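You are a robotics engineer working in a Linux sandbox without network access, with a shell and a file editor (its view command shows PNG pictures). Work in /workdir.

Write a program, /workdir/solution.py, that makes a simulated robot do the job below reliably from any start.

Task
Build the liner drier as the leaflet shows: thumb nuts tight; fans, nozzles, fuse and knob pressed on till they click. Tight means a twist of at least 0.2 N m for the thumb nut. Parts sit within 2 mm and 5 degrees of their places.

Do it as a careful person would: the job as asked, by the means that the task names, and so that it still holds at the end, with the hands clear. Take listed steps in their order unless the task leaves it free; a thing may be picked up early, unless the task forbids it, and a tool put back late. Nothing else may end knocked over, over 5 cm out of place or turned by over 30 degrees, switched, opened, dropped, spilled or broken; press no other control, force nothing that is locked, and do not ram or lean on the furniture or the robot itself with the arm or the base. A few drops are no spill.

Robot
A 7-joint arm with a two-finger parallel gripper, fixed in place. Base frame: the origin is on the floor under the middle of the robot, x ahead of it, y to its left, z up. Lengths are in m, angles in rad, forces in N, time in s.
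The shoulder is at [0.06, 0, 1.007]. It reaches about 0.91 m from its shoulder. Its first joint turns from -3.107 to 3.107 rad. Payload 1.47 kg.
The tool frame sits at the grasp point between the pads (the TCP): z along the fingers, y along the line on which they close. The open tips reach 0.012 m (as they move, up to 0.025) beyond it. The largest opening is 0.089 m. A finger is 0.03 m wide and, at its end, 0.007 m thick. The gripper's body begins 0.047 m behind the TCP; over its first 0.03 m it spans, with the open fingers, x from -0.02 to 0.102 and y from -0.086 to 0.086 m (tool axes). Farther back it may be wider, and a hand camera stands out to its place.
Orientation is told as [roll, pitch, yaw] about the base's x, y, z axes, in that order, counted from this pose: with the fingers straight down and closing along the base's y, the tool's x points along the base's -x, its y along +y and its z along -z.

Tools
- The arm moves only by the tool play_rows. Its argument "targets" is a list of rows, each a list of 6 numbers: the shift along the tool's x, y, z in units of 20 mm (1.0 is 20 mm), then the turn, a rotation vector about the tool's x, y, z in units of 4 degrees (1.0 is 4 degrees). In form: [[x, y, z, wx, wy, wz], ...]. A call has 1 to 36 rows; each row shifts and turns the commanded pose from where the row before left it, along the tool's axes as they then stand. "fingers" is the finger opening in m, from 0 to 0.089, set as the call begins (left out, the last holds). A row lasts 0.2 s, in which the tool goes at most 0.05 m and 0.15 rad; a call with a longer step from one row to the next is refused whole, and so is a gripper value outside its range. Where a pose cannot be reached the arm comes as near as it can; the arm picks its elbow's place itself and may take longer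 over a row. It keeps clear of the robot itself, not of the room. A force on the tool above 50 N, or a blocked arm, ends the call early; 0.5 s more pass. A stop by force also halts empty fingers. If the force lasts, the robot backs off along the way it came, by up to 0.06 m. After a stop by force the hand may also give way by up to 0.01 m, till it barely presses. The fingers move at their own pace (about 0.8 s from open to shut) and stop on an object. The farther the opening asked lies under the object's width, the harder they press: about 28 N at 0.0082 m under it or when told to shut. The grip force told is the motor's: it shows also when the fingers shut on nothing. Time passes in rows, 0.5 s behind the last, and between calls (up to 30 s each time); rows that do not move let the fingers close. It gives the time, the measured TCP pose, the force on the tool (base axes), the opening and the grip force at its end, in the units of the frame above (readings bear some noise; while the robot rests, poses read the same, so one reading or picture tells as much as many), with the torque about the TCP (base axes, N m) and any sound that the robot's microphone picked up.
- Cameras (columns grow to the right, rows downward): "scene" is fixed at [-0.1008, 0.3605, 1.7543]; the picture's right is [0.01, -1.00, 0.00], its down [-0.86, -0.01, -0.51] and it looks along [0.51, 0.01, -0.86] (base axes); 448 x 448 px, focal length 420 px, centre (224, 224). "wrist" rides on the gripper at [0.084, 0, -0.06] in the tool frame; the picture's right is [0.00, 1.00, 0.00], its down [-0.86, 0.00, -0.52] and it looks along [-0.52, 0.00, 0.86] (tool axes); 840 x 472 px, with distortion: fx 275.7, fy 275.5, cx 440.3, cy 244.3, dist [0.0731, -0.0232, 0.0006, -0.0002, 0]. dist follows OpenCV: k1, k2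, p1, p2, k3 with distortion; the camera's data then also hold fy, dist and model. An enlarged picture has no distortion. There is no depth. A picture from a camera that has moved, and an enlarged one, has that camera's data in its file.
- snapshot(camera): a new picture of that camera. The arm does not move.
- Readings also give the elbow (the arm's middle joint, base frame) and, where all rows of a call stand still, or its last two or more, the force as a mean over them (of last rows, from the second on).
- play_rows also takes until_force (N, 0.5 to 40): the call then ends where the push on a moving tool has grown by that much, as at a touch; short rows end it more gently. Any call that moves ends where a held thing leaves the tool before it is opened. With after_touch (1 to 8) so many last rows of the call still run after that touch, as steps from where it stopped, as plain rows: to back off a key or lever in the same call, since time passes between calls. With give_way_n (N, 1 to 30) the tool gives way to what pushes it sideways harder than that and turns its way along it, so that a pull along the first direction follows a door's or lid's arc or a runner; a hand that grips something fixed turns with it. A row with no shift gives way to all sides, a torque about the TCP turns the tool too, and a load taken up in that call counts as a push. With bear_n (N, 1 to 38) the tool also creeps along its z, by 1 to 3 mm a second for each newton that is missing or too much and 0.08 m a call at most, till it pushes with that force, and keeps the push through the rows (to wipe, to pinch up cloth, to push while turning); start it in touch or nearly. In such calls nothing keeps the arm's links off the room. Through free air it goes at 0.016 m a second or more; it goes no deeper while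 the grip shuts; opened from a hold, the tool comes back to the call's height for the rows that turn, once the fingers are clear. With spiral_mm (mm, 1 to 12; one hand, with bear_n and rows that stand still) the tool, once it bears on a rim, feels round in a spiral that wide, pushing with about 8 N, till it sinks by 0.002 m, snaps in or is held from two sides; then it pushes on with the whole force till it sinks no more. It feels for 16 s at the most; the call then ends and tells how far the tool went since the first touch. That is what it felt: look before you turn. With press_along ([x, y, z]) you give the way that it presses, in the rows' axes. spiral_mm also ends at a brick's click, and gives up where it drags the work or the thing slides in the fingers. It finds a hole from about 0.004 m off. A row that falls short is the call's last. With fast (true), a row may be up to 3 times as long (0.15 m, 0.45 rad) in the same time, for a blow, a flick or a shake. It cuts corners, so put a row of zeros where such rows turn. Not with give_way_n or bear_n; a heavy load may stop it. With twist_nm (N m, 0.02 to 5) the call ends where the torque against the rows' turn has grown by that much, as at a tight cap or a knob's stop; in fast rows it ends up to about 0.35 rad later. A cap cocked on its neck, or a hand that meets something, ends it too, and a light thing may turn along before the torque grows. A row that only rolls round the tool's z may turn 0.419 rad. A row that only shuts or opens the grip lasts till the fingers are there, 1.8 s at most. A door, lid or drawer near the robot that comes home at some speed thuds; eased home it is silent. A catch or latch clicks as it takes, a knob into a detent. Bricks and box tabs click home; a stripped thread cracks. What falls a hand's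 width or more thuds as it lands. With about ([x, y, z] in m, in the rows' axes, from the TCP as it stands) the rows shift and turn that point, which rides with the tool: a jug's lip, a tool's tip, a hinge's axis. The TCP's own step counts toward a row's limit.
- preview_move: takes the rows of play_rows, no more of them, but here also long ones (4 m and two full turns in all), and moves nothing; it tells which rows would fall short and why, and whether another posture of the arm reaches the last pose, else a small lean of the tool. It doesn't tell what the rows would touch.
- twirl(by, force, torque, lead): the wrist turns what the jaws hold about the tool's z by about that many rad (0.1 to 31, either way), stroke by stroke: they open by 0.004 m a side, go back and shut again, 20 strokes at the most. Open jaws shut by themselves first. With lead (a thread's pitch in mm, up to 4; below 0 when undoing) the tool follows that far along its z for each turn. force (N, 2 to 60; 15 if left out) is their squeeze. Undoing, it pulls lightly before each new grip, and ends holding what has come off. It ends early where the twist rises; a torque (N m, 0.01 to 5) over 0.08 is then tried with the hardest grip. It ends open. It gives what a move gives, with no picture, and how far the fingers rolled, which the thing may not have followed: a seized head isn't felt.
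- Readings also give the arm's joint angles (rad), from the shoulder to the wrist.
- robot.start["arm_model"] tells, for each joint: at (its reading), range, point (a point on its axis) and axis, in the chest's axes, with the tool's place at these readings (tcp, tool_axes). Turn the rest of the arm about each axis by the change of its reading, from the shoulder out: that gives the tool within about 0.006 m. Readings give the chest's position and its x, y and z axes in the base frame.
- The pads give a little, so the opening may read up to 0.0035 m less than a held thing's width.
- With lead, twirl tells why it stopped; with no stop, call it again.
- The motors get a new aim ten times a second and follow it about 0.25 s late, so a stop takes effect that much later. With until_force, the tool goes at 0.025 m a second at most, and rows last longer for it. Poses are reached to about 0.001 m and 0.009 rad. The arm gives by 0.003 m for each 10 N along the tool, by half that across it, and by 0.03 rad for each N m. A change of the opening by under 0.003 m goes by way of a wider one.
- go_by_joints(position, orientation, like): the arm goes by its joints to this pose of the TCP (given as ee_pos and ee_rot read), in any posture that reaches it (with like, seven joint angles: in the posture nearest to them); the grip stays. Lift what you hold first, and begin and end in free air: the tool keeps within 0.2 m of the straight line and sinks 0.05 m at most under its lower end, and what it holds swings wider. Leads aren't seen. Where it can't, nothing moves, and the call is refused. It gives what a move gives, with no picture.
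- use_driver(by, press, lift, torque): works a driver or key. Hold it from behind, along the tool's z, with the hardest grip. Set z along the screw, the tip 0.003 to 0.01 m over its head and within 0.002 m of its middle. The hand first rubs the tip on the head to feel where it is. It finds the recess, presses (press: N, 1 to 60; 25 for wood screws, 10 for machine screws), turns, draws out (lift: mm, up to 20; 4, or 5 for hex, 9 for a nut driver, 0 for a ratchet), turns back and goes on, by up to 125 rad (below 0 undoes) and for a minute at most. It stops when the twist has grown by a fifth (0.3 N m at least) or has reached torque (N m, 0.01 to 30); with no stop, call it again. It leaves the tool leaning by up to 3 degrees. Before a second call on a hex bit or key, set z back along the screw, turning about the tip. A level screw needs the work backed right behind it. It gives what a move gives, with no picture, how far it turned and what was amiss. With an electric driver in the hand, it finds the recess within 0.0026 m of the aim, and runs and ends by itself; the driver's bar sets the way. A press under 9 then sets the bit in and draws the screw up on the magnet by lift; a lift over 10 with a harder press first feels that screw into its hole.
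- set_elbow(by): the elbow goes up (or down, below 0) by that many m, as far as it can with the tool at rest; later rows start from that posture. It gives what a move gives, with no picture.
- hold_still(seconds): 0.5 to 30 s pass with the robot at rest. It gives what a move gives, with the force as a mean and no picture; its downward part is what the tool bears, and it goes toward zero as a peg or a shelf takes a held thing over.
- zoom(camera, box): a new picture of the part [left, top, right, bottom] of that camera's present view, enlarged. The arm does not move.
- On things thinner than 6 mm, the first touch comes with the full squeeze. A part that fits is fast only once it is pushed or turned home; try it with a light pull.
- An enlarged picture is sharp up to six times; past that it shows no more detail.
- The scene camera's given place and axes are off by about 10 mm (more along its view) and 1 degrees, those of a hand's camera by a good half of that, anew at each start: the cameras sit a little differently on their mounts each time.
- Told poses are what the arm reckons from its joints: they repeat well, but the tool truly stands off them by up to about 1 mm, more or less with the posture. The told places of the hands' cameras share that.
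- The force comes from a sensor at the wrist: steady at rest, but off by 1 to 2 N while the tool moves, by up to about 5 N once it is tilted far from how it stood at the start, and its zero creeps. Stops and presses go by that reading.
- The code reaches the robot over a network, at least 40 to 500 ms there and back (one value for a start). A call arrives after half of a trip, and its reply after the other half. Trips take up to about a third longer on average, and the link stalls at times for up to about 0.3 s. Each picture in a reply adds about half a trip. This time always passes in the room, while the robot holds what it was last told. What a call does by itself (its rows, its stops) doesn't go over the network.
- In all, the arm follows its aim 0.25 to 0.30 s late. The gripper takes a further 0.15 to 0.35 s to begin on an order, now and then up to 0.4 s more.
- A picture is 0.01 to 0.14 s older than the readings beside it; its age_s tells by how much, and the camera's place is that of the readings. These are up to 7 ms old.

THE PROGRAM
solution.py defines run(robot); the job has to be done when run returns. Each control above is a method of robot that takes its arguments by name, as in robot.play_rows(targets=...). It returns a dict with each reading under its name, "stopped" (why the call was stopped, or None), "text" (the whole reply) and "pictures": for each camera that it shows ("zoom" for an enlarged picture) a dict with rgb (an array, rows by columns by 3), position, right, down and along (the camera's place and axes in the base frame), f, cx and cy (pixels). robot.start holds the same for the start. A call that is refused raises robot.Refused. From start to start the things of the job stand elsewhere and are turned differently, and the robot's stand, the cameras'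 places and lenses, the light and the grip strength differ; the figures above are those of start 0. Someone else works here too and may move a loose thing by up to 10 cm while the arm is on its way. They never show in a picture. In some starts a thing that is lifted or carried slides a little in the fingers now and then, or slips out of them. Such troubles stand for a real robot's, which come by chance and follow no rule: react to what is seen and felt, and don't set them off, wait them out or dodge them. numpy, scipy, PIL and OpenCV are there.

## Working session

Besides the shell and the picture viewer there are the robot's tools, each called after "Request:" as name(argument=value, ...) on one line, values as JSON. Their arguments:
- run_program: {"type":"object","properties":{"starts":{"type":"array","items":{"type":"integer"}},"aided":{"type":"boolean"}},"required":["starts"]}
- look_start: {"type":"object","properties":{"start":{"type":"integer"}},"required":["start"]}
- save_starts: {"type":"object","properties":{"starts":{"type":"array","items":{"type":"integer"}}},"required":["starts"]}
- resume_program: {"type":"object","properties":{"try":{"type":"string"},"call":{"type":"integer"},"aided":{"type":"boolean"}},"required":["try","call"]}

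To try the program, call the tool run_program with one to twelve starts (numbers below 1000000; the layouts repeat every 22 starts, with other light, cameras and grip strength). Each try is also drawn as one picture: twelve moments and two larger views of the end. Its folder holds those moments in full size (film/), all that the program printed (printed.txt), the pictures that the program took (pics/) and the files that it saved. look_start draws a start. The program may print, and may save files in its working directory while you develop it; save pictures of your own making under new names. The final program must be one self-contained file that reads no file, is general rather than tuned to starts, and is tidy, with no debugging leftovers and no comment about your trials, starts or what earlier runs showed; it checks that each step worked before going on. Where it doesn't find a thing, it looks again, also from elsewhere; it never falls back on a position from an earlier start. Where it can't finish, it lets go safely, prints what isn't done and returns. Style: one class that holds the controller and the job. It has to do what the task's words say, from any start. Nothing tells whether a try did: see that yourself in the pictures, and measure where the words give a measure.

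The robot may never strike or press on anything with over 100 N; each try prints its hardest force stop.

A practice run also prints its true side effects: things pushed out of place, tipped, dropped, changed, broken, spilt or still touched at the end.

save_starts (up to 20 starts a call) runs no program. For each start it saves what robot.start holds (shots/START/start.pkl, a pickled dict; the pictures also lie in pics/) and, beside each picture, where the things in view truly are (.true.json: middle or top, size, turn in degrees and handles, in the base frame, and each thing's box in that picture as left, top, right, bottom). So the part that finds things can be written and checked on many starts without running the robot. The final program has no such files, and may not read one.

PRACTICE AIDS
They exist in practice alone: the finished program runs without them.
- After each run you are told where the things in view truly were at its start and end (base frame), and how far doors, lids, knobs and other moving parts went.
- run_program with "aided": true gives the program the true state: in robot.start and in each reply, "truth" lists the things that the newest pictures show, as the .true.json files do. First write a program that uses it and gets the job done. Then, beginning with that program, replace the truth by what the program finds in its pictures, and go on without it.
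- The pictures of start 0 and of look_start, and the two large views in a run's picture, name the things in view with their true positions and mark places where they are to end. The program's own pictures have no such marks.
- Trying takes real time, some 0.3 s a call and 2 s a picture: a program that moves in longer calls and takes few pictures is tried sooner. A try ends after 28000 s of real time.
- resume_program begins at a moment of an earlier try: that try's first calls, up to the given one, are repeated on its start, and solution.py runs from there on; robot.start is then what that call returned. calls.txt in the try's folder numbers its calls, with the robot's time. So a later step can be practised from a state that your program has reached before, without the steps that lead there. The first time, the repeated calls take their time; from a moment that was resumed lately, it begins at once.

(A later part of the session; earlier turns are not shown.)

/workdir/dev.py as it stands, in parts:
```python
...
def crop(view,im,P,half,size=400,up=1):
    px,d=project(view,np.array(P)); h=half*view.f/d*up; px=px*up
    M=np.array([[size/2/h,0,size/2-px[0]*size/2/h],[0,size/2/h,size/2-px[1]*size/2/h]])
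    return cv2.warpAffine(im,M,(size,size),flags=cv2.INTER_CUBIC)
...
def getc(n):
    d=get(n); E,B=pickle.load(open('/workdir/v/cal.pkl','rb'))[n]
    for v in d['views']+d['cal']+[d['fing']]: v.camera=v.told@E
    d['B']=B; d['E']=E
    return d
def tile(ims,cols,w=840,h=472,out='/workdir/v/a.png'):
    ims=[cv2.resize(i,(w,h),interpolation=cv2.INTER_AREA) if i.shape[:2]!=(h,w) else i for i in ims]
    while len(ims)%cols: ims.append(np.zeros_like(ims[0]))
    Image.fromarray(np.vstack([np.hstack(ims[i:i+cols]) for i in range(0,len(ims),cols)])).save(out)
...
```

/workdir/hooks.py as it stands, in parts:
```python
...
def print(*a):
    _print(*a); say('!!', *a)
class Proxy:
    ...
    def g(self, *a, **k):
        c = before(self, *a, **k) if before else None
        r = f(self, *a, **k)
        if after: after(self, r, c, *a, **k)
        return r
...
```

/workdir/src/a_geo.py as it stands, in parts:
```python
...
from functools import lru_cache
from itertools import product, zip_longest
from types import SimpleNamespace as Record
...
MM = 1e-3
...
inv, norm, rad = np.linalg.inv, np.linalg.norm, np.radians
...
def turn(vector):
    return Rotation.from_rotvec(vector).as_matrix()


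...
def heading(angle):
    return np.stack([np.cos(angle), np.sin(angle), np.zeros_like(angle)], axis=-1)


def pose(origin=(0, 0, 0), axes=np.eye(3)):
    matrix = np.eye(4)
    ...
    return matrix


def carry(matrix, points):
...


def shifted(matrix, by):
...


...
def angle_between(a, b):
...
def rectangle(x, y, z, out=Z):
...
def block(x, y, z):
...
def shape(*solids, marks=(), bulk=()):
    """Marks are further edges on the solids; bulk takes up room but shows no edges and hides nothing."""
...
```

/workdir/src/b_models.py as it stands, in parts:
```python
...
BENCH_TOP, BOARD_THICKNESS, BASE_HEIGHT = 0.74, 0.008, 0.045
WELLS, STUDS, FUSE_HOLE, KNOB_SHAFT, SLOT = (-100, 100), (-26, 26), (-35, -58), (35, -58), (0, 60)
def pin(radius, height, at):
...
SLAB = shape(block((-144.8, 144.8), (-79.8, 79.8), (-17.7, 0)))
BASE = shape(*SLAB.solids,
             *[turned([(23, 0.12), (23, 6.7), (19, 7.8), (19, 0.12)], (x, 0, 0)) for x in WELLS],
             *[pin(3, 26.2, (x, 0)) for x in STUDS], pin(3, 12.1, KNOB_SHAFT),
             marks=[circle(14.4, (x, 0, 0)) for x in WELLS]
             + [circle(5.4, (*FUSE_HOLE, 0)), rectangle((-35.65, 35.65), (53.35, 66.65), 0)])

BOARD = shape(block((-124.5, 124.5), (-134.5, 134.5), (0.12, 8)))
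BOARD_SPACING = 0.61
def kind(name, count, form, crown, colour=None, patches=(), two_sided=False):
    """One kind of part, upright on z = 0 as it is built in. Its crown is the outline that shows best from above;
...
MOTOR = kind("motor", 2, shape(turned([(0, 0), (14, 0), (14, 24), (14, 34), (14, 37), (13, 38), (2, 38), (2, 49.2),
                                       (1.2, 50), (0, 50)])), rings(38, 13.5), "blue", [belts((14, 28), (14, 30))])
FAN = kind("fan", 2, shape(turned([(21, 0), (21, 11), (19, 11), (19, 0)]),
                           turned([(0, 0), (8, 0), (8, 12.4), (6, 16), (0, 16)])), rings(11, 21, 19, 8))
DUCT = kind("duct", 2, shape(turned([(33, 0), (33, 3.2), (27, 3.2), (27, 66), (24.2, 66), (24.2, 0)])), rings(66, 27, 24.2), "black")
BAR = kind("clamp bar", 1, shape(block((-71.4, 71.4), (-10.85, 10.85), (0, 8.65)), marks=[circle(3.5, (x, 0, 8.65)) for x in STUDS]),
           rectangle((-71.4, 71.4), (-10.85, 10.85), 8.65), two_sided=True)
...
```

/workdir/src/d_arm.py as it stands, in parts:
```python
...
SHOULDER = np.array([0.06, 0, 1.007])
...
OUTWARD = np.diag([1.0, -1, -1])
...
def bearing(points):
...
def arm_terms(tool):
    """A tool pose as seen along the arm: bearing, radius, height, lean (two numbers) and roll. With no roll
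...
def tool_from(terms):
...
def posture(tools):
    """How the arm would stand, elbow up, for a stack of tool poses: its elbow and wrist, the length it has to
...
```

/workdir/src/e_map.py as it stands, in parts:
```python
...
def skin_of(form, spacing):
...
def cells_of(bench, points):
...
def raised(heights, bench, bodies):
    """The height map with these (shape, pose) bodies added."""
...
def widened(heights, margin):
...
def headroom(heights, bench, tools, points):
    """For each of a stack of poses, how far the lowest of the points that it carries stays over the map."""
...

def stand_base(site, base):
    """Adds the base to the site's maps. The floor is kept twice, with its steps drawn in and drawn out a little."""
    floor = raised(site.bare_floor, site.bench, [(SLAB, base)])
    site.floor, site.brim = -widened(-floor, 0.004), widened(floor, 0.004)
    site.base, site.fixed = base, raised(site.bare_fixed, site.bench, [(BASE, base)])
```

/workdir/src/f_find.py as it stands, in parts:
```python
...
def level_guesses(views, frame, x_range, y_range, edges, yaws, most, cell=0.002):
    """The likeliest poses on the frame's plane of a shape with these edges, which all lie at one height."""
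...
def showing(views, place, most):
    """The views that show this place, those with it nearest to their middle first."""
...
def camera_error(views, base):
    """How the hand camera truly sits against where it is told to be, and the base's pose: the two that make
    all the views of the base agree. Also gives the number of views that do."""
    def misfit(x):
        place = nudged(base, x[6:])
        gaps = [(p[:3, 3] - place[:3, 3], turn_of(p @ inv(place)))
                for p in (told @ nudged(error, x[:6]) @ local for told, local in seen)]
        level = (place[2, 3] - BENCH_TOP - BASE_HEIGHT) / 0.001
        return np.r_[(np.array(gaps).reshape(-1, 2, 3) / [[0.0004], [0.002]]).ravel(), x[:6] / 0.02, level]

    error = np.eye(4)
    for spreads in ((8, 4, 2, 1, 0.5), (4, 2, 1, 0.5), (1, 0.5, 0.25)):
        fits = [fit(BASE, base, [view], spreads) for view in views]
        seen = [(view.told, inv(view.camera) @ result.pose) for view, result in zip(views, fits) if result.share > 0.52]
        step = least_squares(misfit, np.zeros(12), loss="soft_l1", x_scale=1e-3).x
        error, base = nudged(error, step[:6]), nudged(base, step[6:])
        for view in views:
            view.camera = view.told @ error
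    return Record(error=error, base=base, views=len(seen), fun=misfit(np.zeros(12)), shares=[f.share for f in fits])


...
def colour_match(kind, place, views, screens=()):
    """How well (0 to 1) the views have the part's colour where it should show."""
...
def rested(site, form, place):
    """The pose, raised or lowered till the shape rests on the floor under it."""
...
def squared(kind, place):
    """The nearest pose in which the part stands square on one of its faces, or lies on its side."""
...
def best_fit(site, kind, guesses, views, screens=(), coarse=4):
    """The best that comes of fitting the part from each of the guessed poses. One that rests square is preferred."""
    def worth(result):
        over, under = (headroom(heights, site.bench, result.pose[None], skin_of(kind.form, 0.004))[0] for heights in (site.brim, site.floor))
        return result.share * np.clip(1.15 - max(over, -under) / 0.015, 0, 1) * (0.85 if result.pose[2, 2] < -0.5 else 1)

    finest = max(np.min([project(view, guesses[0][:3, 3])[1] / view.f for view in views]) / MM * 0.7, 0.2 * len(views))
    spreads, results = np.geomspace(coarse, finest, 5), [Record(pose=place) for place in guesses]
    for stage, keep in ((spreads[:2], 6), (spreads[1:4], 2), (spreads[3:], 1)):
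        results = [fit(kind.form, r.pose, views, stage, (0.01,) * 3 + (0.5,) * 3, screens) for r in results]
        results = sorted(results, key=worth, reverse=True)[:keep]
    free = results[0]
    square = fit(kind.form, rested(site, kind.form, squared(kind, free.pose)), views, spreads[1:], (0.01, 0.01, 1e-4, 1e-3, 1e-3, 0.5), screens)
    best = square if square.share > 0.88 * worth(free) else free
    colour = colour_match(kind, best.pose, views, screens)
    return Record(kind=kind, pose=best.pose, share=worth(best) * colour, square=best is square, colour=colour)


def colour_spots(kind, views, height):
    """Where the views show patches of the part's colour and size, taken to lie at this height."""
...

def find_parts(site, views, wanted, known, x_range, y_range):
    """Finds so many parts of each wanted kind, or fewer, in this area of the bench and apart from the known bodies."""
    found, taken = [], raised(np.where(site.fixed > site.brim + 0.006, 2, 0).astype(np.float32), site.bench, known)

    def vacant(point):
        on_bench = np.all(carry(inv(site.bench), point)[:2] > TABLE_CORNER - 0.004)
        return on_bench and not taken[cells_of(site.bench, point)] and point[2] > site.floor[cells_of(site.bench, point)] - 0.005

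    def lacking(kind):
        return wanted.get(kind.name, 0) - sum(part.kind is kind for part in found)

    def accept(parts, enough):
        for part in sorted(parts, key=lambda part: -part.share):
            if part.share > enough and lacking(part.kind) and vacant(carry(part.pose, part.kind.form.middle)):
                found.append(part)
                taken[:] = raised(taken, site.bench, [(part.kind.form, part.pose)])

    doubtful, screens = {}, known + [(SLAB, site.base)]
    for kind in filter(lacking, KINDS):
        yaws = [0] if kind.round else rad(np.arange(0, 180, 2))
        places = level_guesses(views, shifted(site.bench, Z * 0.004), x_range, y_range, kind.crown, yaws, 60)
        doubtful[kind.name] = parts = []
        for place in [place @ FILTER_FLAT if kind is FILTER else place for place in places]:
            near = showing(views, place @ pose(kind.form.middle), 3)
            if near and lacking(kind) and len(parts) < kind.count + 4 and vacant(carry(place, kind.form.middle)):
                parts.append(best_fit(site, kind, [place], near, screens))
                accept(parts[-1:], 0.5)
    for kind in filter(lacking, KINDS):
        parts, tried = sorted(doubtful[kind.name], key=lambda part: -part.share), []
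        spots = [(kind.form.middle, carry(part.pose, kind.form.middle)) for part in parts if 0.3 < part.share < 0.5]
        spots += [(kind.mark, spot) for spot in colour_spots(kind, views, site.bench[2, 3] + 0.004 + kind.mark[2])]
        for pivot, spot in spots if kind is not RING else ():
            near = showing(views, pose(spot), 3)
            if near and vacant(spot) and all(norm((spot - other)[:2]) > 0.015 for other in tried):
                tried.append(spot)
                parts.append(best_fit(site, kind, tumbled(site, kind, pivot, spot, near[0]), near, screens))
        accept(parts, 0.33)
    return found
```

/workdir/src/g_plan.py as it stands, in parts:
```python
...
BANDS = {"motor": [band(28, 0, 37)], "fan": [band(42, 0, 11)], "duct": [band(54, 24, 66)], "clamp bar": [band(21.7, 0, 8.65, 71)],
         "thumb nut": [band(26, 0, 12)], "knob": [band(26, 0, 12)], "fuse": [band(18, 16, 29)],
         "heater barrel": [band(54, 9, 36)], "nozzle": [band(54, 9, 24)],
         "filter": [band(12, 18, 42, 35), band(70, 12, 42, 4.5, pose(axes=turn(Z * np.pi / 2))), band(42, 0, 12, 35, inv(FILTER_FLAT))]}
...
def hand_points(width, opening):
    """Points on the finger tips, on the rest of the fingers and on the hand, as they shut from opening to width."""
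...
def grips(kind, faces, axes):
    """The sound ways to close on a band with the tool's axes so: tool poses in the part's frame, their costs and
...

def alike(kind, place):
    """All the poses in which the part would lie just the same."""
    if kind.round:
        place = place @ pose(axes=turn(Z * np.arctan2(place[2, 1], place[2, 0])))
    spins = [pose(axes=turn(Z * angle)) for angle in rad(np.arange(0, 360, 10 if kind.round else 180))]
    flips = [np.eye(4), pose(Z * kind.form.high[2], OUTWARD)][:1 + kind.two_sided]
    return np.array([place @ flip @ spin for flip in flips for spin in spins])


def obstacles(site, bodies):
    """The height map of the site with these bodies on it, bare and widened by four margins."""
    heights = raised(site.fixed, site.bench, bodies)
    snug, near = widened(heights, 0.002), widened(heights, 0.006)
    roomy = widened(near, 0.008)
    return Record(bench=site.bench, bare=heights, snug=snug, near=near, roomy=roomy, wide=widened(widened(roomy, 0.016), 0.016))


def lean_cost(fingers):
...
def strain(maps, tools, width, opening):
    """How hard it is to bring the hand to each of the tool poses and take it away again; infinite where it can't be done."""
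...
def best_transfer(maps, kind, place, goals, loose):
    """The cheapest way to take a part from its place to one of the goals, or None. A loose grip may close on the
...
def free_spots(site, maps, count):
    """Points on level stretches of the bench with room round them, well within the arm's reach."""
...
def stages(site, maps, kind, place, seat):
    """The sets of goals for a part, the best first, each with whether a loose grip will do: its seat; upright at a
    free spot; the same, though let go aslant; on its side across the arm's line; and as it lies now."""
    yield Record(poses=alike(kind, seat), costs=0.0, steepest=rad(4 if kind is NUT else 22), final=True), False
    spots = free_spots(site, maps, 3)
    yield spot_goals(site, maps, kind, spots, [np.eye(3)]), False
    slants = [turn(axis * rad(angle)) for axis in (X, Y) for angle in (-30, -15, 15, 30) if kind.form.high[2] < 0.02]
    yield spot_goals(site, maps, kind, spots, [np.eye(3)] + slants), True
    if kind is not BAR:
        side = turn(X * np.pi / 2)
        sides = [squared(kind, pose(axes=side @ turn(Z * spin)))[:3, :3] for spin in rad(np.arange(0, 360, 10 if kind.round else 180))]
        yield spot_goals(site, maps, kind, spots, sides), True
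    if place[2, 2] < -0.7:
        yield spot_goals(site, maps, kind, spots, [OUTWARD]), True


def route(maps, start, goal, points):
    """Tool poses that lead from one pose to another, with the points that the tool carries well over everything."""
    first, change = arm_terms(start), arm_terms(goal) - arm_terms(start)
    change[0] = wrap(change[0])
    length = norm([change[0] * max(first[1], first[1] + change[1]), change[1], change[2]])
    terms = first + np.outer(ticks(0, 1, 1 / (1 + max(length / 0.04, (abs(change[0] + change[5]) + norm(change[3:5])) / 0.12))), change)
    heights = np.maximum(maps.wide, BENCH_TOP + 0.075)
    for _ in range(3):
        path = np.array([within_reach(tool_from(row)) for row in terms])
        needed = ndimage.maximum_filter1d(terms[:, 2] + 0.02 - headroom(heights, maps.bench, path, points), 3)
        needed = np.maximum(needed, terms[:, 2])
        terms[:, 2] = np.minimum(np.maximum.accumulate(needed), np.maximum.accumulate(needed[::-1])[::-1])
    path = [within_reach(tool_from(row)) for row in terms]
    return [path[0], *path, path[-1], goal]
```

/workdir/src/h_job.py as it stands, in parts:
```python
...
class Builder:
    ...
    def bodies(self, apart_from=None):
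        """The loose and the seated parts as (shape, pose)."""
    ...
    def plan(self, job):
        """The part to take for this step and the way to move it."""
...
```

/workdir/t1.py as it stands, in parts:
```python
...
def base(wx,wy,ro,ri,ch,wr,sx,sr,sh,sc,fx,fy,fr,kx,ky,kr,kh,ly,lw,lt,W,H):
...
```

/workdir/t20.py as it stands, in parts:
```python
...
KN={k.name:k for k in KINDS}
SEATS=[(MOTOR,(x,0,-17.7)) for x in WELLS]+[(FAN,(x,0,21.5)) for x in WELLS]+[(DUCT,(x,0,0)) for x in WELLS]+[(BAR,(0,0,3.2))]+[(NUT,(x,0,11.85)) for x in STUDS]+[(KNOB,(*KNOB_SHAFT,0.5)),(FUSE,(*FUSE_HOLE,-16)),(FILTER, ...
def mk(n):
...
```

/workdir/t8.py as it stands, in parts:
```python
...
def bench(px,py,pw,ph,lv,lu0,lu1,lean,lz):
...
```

```bash
cd /workdir && cp -r src src_015 && python3 - <<'E'
import re
def sub(f, a, b, n=1):
    s = open(f).read(); assert s.count(a) >= 1, (f, a); open(f, 'w').write(s.replace(a, b) if n == 0 else s.replace(a, b, n))
sub('src/a_geo.py', "from itertools import product, zip_longest", "from itertools import islice, product, zip_longest")
# base hollows
sub('src/b_models.py', """rectangle((-35.65, 35.65), (53.35, 66.65), 0)])
""", """rectangle((-35.65, 35.65), (53.35, 66.65), 0)])
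HOLLOWS = shape(*[pin(14.4, 2, (x, 0)) for x in WELLS], pin(5.4, 2, FUSE_HOLE), block((-35.65, 35.65), (53.35, 66.65), (0, 2)))
""")
sub('src/e_map.py', '''def stand_base(site, base):
    """Adds the base to the site's maps. The floor is kept twice, with its steps drawn in and drawn out a little."""
    floor = raised(site.bare_floor, site.bench, [(SLAB, base)])
    site.floor, site.brim = -widened(-floor, 0.004), widened(floor, 0.004)
    site.base, site.fixed = base, raised(site.bare_fixed, site.bench, [(BASE, base)])
''', '''def stand_base(site, base, seated=()):
    """Adds the base to the site's maps. A loose part rests no lower than the floor and no higher than the brim."""
    floor = raised(site.bare_floor, site.bench, [(SLAB, base)])
    hollow = raised(np.zeros_like(floor), site.bench, [(HOLLOWS, base)]) > 0
    site.floor = -widened(np.where(hollow, SLAB.radius * 0 - SLAB.low[2], 0).astype(np.float32) - floor, 0.004)
    site.brim = widened(raised(floor, site.bench, [(BASE, base), *seated]), 0.004)
    site.base, site.fixed = base, raised(site.bare_fixed, site.bench, [(BASE, base)])
'''.replace("np.where(hollow, SLAB.radius * 0 - SLAB.low[2], 0).astype(np.float32) - floor", "-floor - hollow * np.float32(SLAB.low[2])"))
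f = 'src/f_find.py'
sub(f, "views=len(seen), fun=misfit(np.zeros(12)), shares=[f.share for f in fits])", "views=len(seen))")
sub(f, "share=worth(best) * colour, square=best is square, colour=colour)", "share=worth(best) * colour)")
sub(f, "    colour = colour_match(kind, best.pose, views, screens)\n    return Record(kind=kind, pose=best.pose, share=worth(best) * colour)", "    return Record(kind=kind, pose=best.pose, share=worth(best) * colour_match(kind, best.pose, views, screens))")
sub(f, '''def find_parts(site, views, wanted, known, x_range, y_range):
    """Finds so many parts of each wanted kind, or fewer, in this area of the bench and apart from the known bodies."""
    found, taken = [], raised(np.where(site.fixed > site.brim + 0.006, 2, 0).astype(np.float32), site.bench, known)
''', '''def find_parts(site, views, wanted, known, level, x_range, y_range):
    """Finds so many parts of each wanted kind, or fewer, in this area of a level frame and apart from the known bodies."""
    fixtures = np.where(site.bare_fixed > site.bare_floor + 0.002, 2, 0).astype(np.float32)
    found, taken = [], raised(fixtures, site.bench, known + [(BASE, site.base)])
''')
sub(f, "return on_bench and not taken[cells_of(site.bench, point)] and point[2] > site.floor[cells_of(site.bench, point)] - 0.005",
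       "return on_bench and point[2] > max(taken[cells_of(site.bench, point)], site.floor[cells_of(site.bench, point)] - 0.005)")
sub(f, "level_guesses(views, shifted(site.bench, Z * 0.004), x_range, y_range, kind.crown, yaws, 60)", "level_guesses(views, level, x_range, y_range, kind.crown, yaws, 60)")
sub(f, "colour_spots(kind, views, site.bench[2, 3] + 0.004 + kind.mark[2])", "colour_spots(kind, views, level[2, 3] + kind.mark[2])")
f = 'src/g_plan.py'
sub(f, '''def alike(kind, place):
    """All the poses in which the part would lie just the same."""''', '''def alike(kind, place, either_way=True):
    """All the poses in which the part would lie just the same, or those that leave the same side up."""''')
sub(f, "[:1 + kind.two_sided]", "[:1 + (kind.two_sided and either_way)]")
sub(f, "Record(poses=alike(kind, seat), costs=0.0", "Record(poses=alike(kind, seat, False), costs=0.0")
E
sed -i 's/(x,0,21.5)/(x,0,20.3)/; s/(0,0,3.2)/(0,0,4)/; s/(x,0,11.85)/(x,0,17.8)/; s/(x,0,-17.7)) for x in WELLS\]+\[(FAN/(x,0,-10.7)) for x in WELLS]+[(FAN/' t20.py
export OMP_NUM_THREADS=1; timeout 560 python3 t20.py 8 10 15 0 2>&1 | cut -c1-400; cat t15.py
```

```text
8 21s cla NONE(r0.79 t0) thu:S1=1.4(12,15):0.3 fil:S3=0.3 5s:S1=4.0(60,30):0.1 noz:2.6(20,20)
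10 22s duc:1.0(15,15) cla NONE(r0.73 t22) thu:0.6(9,0) fil:S3=0.2 4s:S1=4.0(60,30):0.0 noz:1.0(10,10) noz:S1=3.8(40,55):0.2
15 22s mot:1.9(20,20) fan:0.4(13,0) duc:0.7(5,10) cla NONE(r0.81 t0) fil:S3=0.2 4s:S1=4.5(25,65):0.1 noz:S1=3.0(40,40):0.2
0 14s mot:S3=3.5(40,40) 3s:S1=3.1(30,60):0.3 fan:0.4(13,0) duc:0.6(10,10) fil:S1=4.1(25,65):0.1 noz:0.6(16,0) noz:S3=2.8(33,5) 3s:S1=5.7(42,65):0.2
from dev import *
FR=pickle.load(open('v/frames.pkl','rb'))
for n in map(int,sys.argv[1:]):
    d=getc(n); V=d['views']; cast=np.median([cast_of(w.rgb) for w in V],0)
    for v in V: v.cast=cast
    tr=truths(d['truth']); t0=time.time()
    site=survey_site(V,d['bench']); stand_base(site,d['B']); t1=time.time()
    P=find_parts(site,V,{k.name:k.count for k in KINDS},[],(-0.5,0.7),(-0.22,0.28))
    out=[]
    for k in KINDS:
        o=[]
        for p in P:
            if p.kind is k:
                c=carry(p.pose,k.form.middle); e,tt=min([(norm(c-t['centre'])*1000,t['tilt']) for kk,t in tr if kk is k],default=(-1,0))
                ti=np.degrees(angle_between(p.pose[:3,2],Z))
                o.append('%.2f'%p.share+(' c%.1f'%p.colour if p.colour<.75 else '')+(' e%d'%e if e>3 else '')+(' %d°/%d'%(ti,tt) if abs(ti-tt)>4 else ''))
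        out.append(k.name[:3]+':'+','.join(o)+(' MISSING' if len(o)<k.count else ''))
    print(n,'t%.0f+%.0f'%(t1-t0,time.time()-t1),'b',((site.bench-FR[n])[:2,3]*1000).round(0),[(carry(inv(site.bench),p[:3,3])[:2]*1000).round(0).tolist() for f,p in site.tall],*out)
    pickle.dump((site.bench,site.bare_floor,site.bare_fixed,[(p.kind.name,p.pose,p.share) for p in P]),open('v/parts%d.pkl'%n,'wb'))
```

```bash
cd /workdir && diff -rq src src_015; grep -n "hollow" src/e_map.py; cat > t25.py <<'E'
from t20 import *
for n in (8,10,15):
    site,parts=mk(n); bar=[p for p in parts if p.kind is BAR][0]
    maps=obstacles(site,[(p.kind.form,p.pose) for p in parts if p.kind not in (BAR,MOTOR,FAN,DUCT)])
    c=carry(bar.pose,BAR.form.middle); out=heading(bearing(c))
    ends=carry(bar.pose,np.array([[-.0714,0,0],[.0714,0,0]]))
    print(n,'r ends',norm((ends-SHOULDER)[:,:2],axis=1),'z',ends[:,2],'angle to radial',np.degrees(angle_between(bar.pose[:3,0],out)).round(),'up in bar',bar.pose[2,:3],'bench xy',carry(inv(site.bench),ends)[:,:2].round(3).tolist(), 'y.out',(bar.pose[:3,1]@out).round(2))
# least lean needed by radius
for r in (0.72,0.74,0.76,0.78,0.8,0.82,0.85):
    print(r,next((l for l in range(0,60) if posture(tool_from([0,r,0.767,0,-rad(l),0])[None]).spare[0]>0.004),None),end='; ')
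E
OMP_NUM_THREADS=1 python3 t25.py
```

```text
Files src/a_geo.py and src_015/a_geo.py differ
Files src/b_models.py and src_015/b_models.py differ
Files src/e_map.py and src_015/e_map.py differ
Files src/f_find.py and src_015/f_find.py differ
Files src/g_plan.py and src_015/g_plan.py differ
88:    hollow = raised(np.zeros_like(floor), site.bench, [(HOLLOWS, base)]) > 0
89:    site.floor = -widened(-floor - hollow * np.float32(SLAB.low[2]), 0.004)
8 r ends [0.8384 0.7523] z [0.74 0.74] angle to radial 127.0 up in bar [-0.0001 -0.0001  1.    ] bench xy [[0.598, -0.085], [0.467, -0.028]] y.out -0.8
10 r ends [0.7716 0.7008] z [0.7441 0.7448] angle to radial 120.0 up in bar [0.0045 0.389  0.9212] bench xy [[0.222, 0.149], [0.081, 0.126]] y.out -0.8
15 r ends [0.8393 0.7917] z [0.748 0.748] angle to radial 110.0 up in bar [ 0.0001 -0.      1.    ] bench xy [[0.421, 0.11], [0.287, 0.158]] y.out -0.94
0.72 0; 0.74 5; 0.76 10; 0.78 15; 0.8 21; 0.82 27; 0.85 38; 
```

```bash
cd /workdir && cat > t26.py <<'E'
from t20 import *
for n in (8,10,15):
    site,parts=mk(n); bar=[p for p in parts if p.kind is BAR][0]
    maps=obstacles(site,[(p.kind.form,p.pose) for p in parts if p.kind not in (BAR,MOTOR,FAN,DUCT)])
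    faces=BANDS[BAR.name][0]; starts=alike(BAR,bar.pose); res=[]
    for tip,twist,pitch in product((0,-6,6,-12,12,-24,24),(0,-15,15,-30,30,-45,45),range(-40,41,5)):
        axes=faces.axes@turn(Z*rad(twist))@turn(X*rad(tip))@turn(Y*rad(pitch))@OUTWARD
        poses,costs,opening=grips(BAR,faces,axes)
        if not len(poses): continue
        T=(starts[:2,None]@poses).reshape(-1,4,4)
        c=strain(maps,T,faces.width,opening)
        if np.isfinite(c).any(): res.append((abs(twist),abs(tip),twist,tip,pitch,int(np.isfinite(c).sum()),round(float((c+np.tile(costs,2)).min()),1),opening))
    print(n,len(res),[r[2:] for r in sorted(res)[:8]])
    print('  spots',[s.round(3).tolist() for s in free_spots(site,maps,3)],[len(g.poses) for g,l in stages(site,maps,BAR,bar.pose,site.base)])
E
OMP_NUM_THREADS=1 timeout 500 python3 t26.py
```

```text
8 8 [(15, 0, -15, 2, 2.2, np.float64(0.042)), (15, 0, 15, 2, 2.4, np.float64(0.042)), (30, 0, -15, 5, 1.8, np.float64(0.056)), (30, 0, 15, 5, 2.0, np.float64(0.056)), (45, 0, -25, 12, 1.2, np.float64(0.076)), (45, 0, -20, 8, 1.3, np.float64(0.078)), (45, 0, -15, 1, 1.7, np.float64(0.078)), (45, 0, -10, 1, 2.5, np.float64(0.076))]
  spots [[0.649, -0.092, 0.748], [0.492, 0.059, 0.74], [0.299, 0.532, 0.748]] [2, 65, 593]
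10 2 [(45, 6, -35, 2, 1.8, np.float64(0.077)), (45, 12, -35, 1, 1.5, np.float64(0.077))]
  spots [[0.339, 0.434, 0.748], [0.611, 0.086, 0.748], [0.52, 0.131, 0.74]] [2, 41, 385]
15 2 [(45, 0, -25, 2, 2.5, np.float64(0.076)), (45, 0, 25, 2, 2.7, np.float64(0.076))]
  spots [[0.663, 0.038, 0.748], [0.728, 0.086, 0.748], [0.297, 0.323, 0.748]] [2, 65, 593]
```

```bash
cd /workdir && cat > t27.py <<'E'
from t20 import *
ims=[]
for n in (8,10,15):
    site,parts=mk(n); bar=[p for p in parts if p.kind is BAR][0]
    maps=obstacles(site,[(p.kind.form,p.pose) for p in parts if p.kind not in (MOTOR,FAN,DUCT)])
    im=cv2.applyColorMap((np.clip((maps.bare-0.73)/0.1,0,1)**0.6*255).astype(np.uint8),cv2.COLORMAP_TURBO)[...,::-1].copy()
    for r in (0.6,0.72,0.8):
        c=cells_of(site.bench,SHOULDER+heading(np.linspace(0,6.28,900))*r); im[c]=255
    im=im.transpose(1,0,2)[::-1][60:360,300:760]
    d=getc(n); v=showing(d['views'],bar.pose,1)[0]
    ims.append(np.hstack([cv2.resize(im,(613,400),interpolation=cv2.INTER_NEAREST),crop(v,v.rgb,bar.pose[:3,3],0.13)]))
Image.fromarray(np.vstack(ims)).save('v/a.png')
E
OMP_NUM_THREADS=1 python3 t27.py
```

```text
(no output)
```

View /workdir/v/a.png

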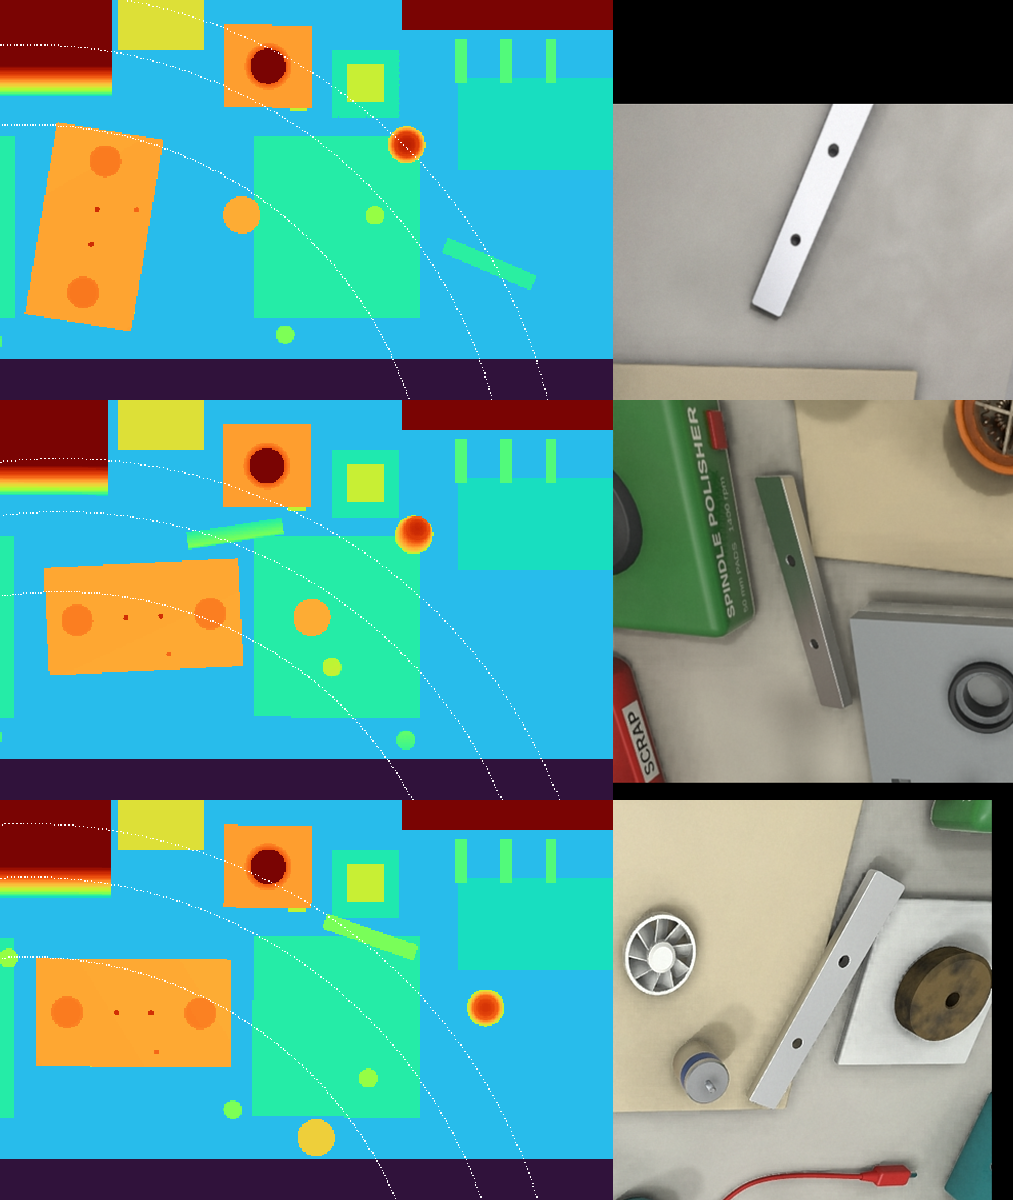

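```bash
cd /workdir && python3 - <<'E'
f='src/g_plan.py'; s=open(f).read()
new='''def shoves(site, maps, kind, place):
    """The straight pushes that the part has room for: where each meets it, its way and length, and where it should leave the part."""
    points = skin_of(kind.form, 0.003)
    cloud, centre = carry(place, points), carry(place, kind.form.middle)
    ground, spread = max(site.bare_floor[cells_of(site.bench, cloud)].max(), cloud[:, 2].min()), np.var(cloud[:, :2], axis=0).sum()
    for way, offset in product(heading(rad(np.arange(0, 360, 20))), (0, -0.03, 0.03, -0.055, 0.055)):
        along, aside = (cloud - centre) @ way, (cloud - centre) @ np.cross(Z, way) - offset
        left, right = (along[np.abs(aside - side) < 0.002].min(initial=1) for side in (-0.004, 0.004))
        if max(left, right) == 1 or abs(left - right) > 0.006:
            continue
        contact, moved = centre + way * (left + right) / 2 + np.cross(Z, way) * offset, place
        contact[2] = cloud[norm((cloud - contact)[:, :2], axis=1) < 0.006, 2].max()
        for count in range(1, 21):
            middle = carry(moved, kind.form.middle)
            lever = np.cross(Z, contact + way * 0.005 * (count - 1) - middle)
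            shift = np.linalg.solve(np.eye(3) + np.outer(lever, lever) / spread, way * 0.005)
            moved = pose(middle + shift, turn(Z * (lever @ shift) / spread)) @ pose(-middle) @ moved
            under = maps.bare[cells_of(site.bench, carry(moved, points))]
            if under.max() > ground + 0.002 or under.min() < BENCH_TOP - 0.01:
                break
            if count in (3, 5, 8, 13, 20):
                yield Record(contact=contact, way=way, length=0.005 * count, end=rested(site, kind.form, squared(kind, moved)))


def best_shove(site, maps, kind, place):
    """For a part that can't be gripped where it lies: the two ends of a push with shut fingers that should mend that, or None."""
    plain = [(faces.width, grips(kind, faces, faces.axes @ turn(Y * pitch) @ OUTWARD)) for faces in BANDS[kind.name]
             for pitch in rad([0, -12, 12, 180])]
    plain = [(width, poses[np.argsort(costs)[::3]], opening) for width, (poses, costs, opening) in plain if len(poses)]

    def hardship(shove):
        starts = alike(kind, shove.end)[::3 if kind.round else 1]
        costs = np.concatenate([strain(maps, tools, width, opening) + lean_cost(tools[:, :3, 2]) for width, poses, opening in plain
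                                for tools in [(starts[:, None] @ poses).reshape(-1, 4, 4)]])
        return min(costs.min(), 3) - 0.2 * np.log1p(np.isfinite(costs).sum()) + 5 * norm((shove.end[:3, 3] - SHOULDER)[:2])

    crowded, tips = obstacles_with(maps, [(kind.form, place)]), hand_points(0, 0)[0]
    for shove in sorted(shoves(site, maps, kind, place), key=hardship):
        options = []
        for lean, roll, back in product(rad(np.arange(0, 46, 7.5)), rad(np.arange(-150, 151, 15)), (0.006, 0.014)):
            axes = tool_from([bearing(shove.contact), 1, 0, 0, -lean, roll])[:3, :3]
            toes = tips @ axes.T
            toes = toes[toes[:, 2] < toes[:, 2].min() + 0.003]
            toe = toes[toes @ shove.way > (toes @ shove.way).max() - 0.003].mean(axis=0) * [1, 1, 0] + Z * toes[:, 2].min()
            options.append([pose(shove.contact - toe + shove.way * length, axes) for length in np.linspace(-back, shove.length, 6)])
        options = np.array(options)
        depth = headroom(maps.snug, site.bench, options.reshape(-1, 4, 4), tips).reshape(len(options), -1).min(axis=1) - 0.002
        options[..., 2, 3] -= np.minimum(depth, 0.012)[:, None]
        options = options[depth > 0.0035]
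        if len(options):
            costs = strain(maps, options.reshape(-1, 4, 4), 0, 0).reshape(len(options), -1).max(axis=1)
            costs += strain(crowded, options[:, 0], 0, 0) + lean_cost(options[:, 0, :3, 2])
            if np.isfinite(costs.min()):
                return Record(start=options[costs.argmin(), 0], end=options[costs.argmin(), -1], way=shove.way, result=shove.end)
    return None


def route('''
s=s.replace('def route(',new,1)
s=s.replace('''def obstacles(site, bodies):
    """The height map of the site with these bodies on it, bare and widened by four margins."""
    heights = raised(site.fixed, site.bench, bodies)
''','''def obstacles(site, bodies, ground=None):
    """The height map of the site (or this one) with these bodies on it, bare and widened by four margins."""
    heights = raised(site.fixed if ground is None else ground, site.bench, bodies)
''').replace('obstacles_with(maps, [(kind.form, place)])','obstacles(site, [(kind.form, place)], maps.bare)')
open(f,'w').write(s)
E
cat > t28.py <<'E'
from t20 import *
ims=[]
for n in (8,10,15):
    site,parts=mk(n); bar=[p for p in parts if p.kind is BAR][0]
    maps=obstacles(site,[(p.kind.form,p.pose) for p in parts if p.kind not in (BAR,MOTOR,FAN,DUCT)]+[(DUCT.form,site.base@pose([x*MM,0,0])) for x in WELLS])
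    place=bar.pose; im=cv2.applyColorMap((np.clip((maps.bare-0.73)/0.1,0,1)**0.6*255).astype(np.uint8),cv2.COLORMAP_TURBO)[...,::-1].copy()
    for i in range(4):
        im[cells_of(site.bench,carry(place,BAR.form.edges[:,:3]))]=[(0,0,0),(255,255,255),(255,0,255),(255,0,0)][i]
        t=time.time(); st,plan=next(((j,p) for j,(g,l) in enumerate(stages(site,maps,BAR,place,site.base@pose(Z*.004))) for p in [best_transfer(maps,BAR,place,g,l)] if p),(0,None))
        if plan: print(n,'plan',st,round(plan.cost,2),plan.grip[:3,3],'%.1fs'%(time.time()-t)); break
        t=time.time(); sh=best_shove(site,maps,BAR,place)
        if not sh: print(n,'no shove'); break
        print(n,'shove',arm_terms(sh.start).round(3),'len %.3f'%norm((sh.end-sh.start)[:3,3]),'%.1fs'%(time.time()-t))
        for T in (sh.start,sh.end): im[cells_of(site.bench,carry(T,hand_points(0,0)[0]))]=(255,0,0)
        place=sh.result
    ims.append(cv2.resize(im.transpose(1,0,2)[::-1][100:340,380:740],None,fx=2,fy=2,interpolation=cv2.INTER_NEAREST))
Image.fromarray(np.vstack(ims)).save('v/a.png')
E
OMP_NUM_THREADS=1 timeout 550 python3 t28.py
```

```text
8 shove [-0.209  0.792  0.769 -0.008 -0.393 -1.33 ] len 0.114 1.8s
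8 plan 0 0.87 [-0.0182  0.      0.0284] 0.2s
10 shove [ 0.502  0.745  0.769 -0.006 -0.262 -0.022] len 0.029 1.5s
10 plan 0 1.71 [0.0117 0.     0.0271] 0.4s
15 shove [ 0.127  0.83   0.775 -0.01  -0.524  1.552] len 0.114 1.9s
15 plan 0 0.88 [0.     0.     0.0275] 0.2s
```

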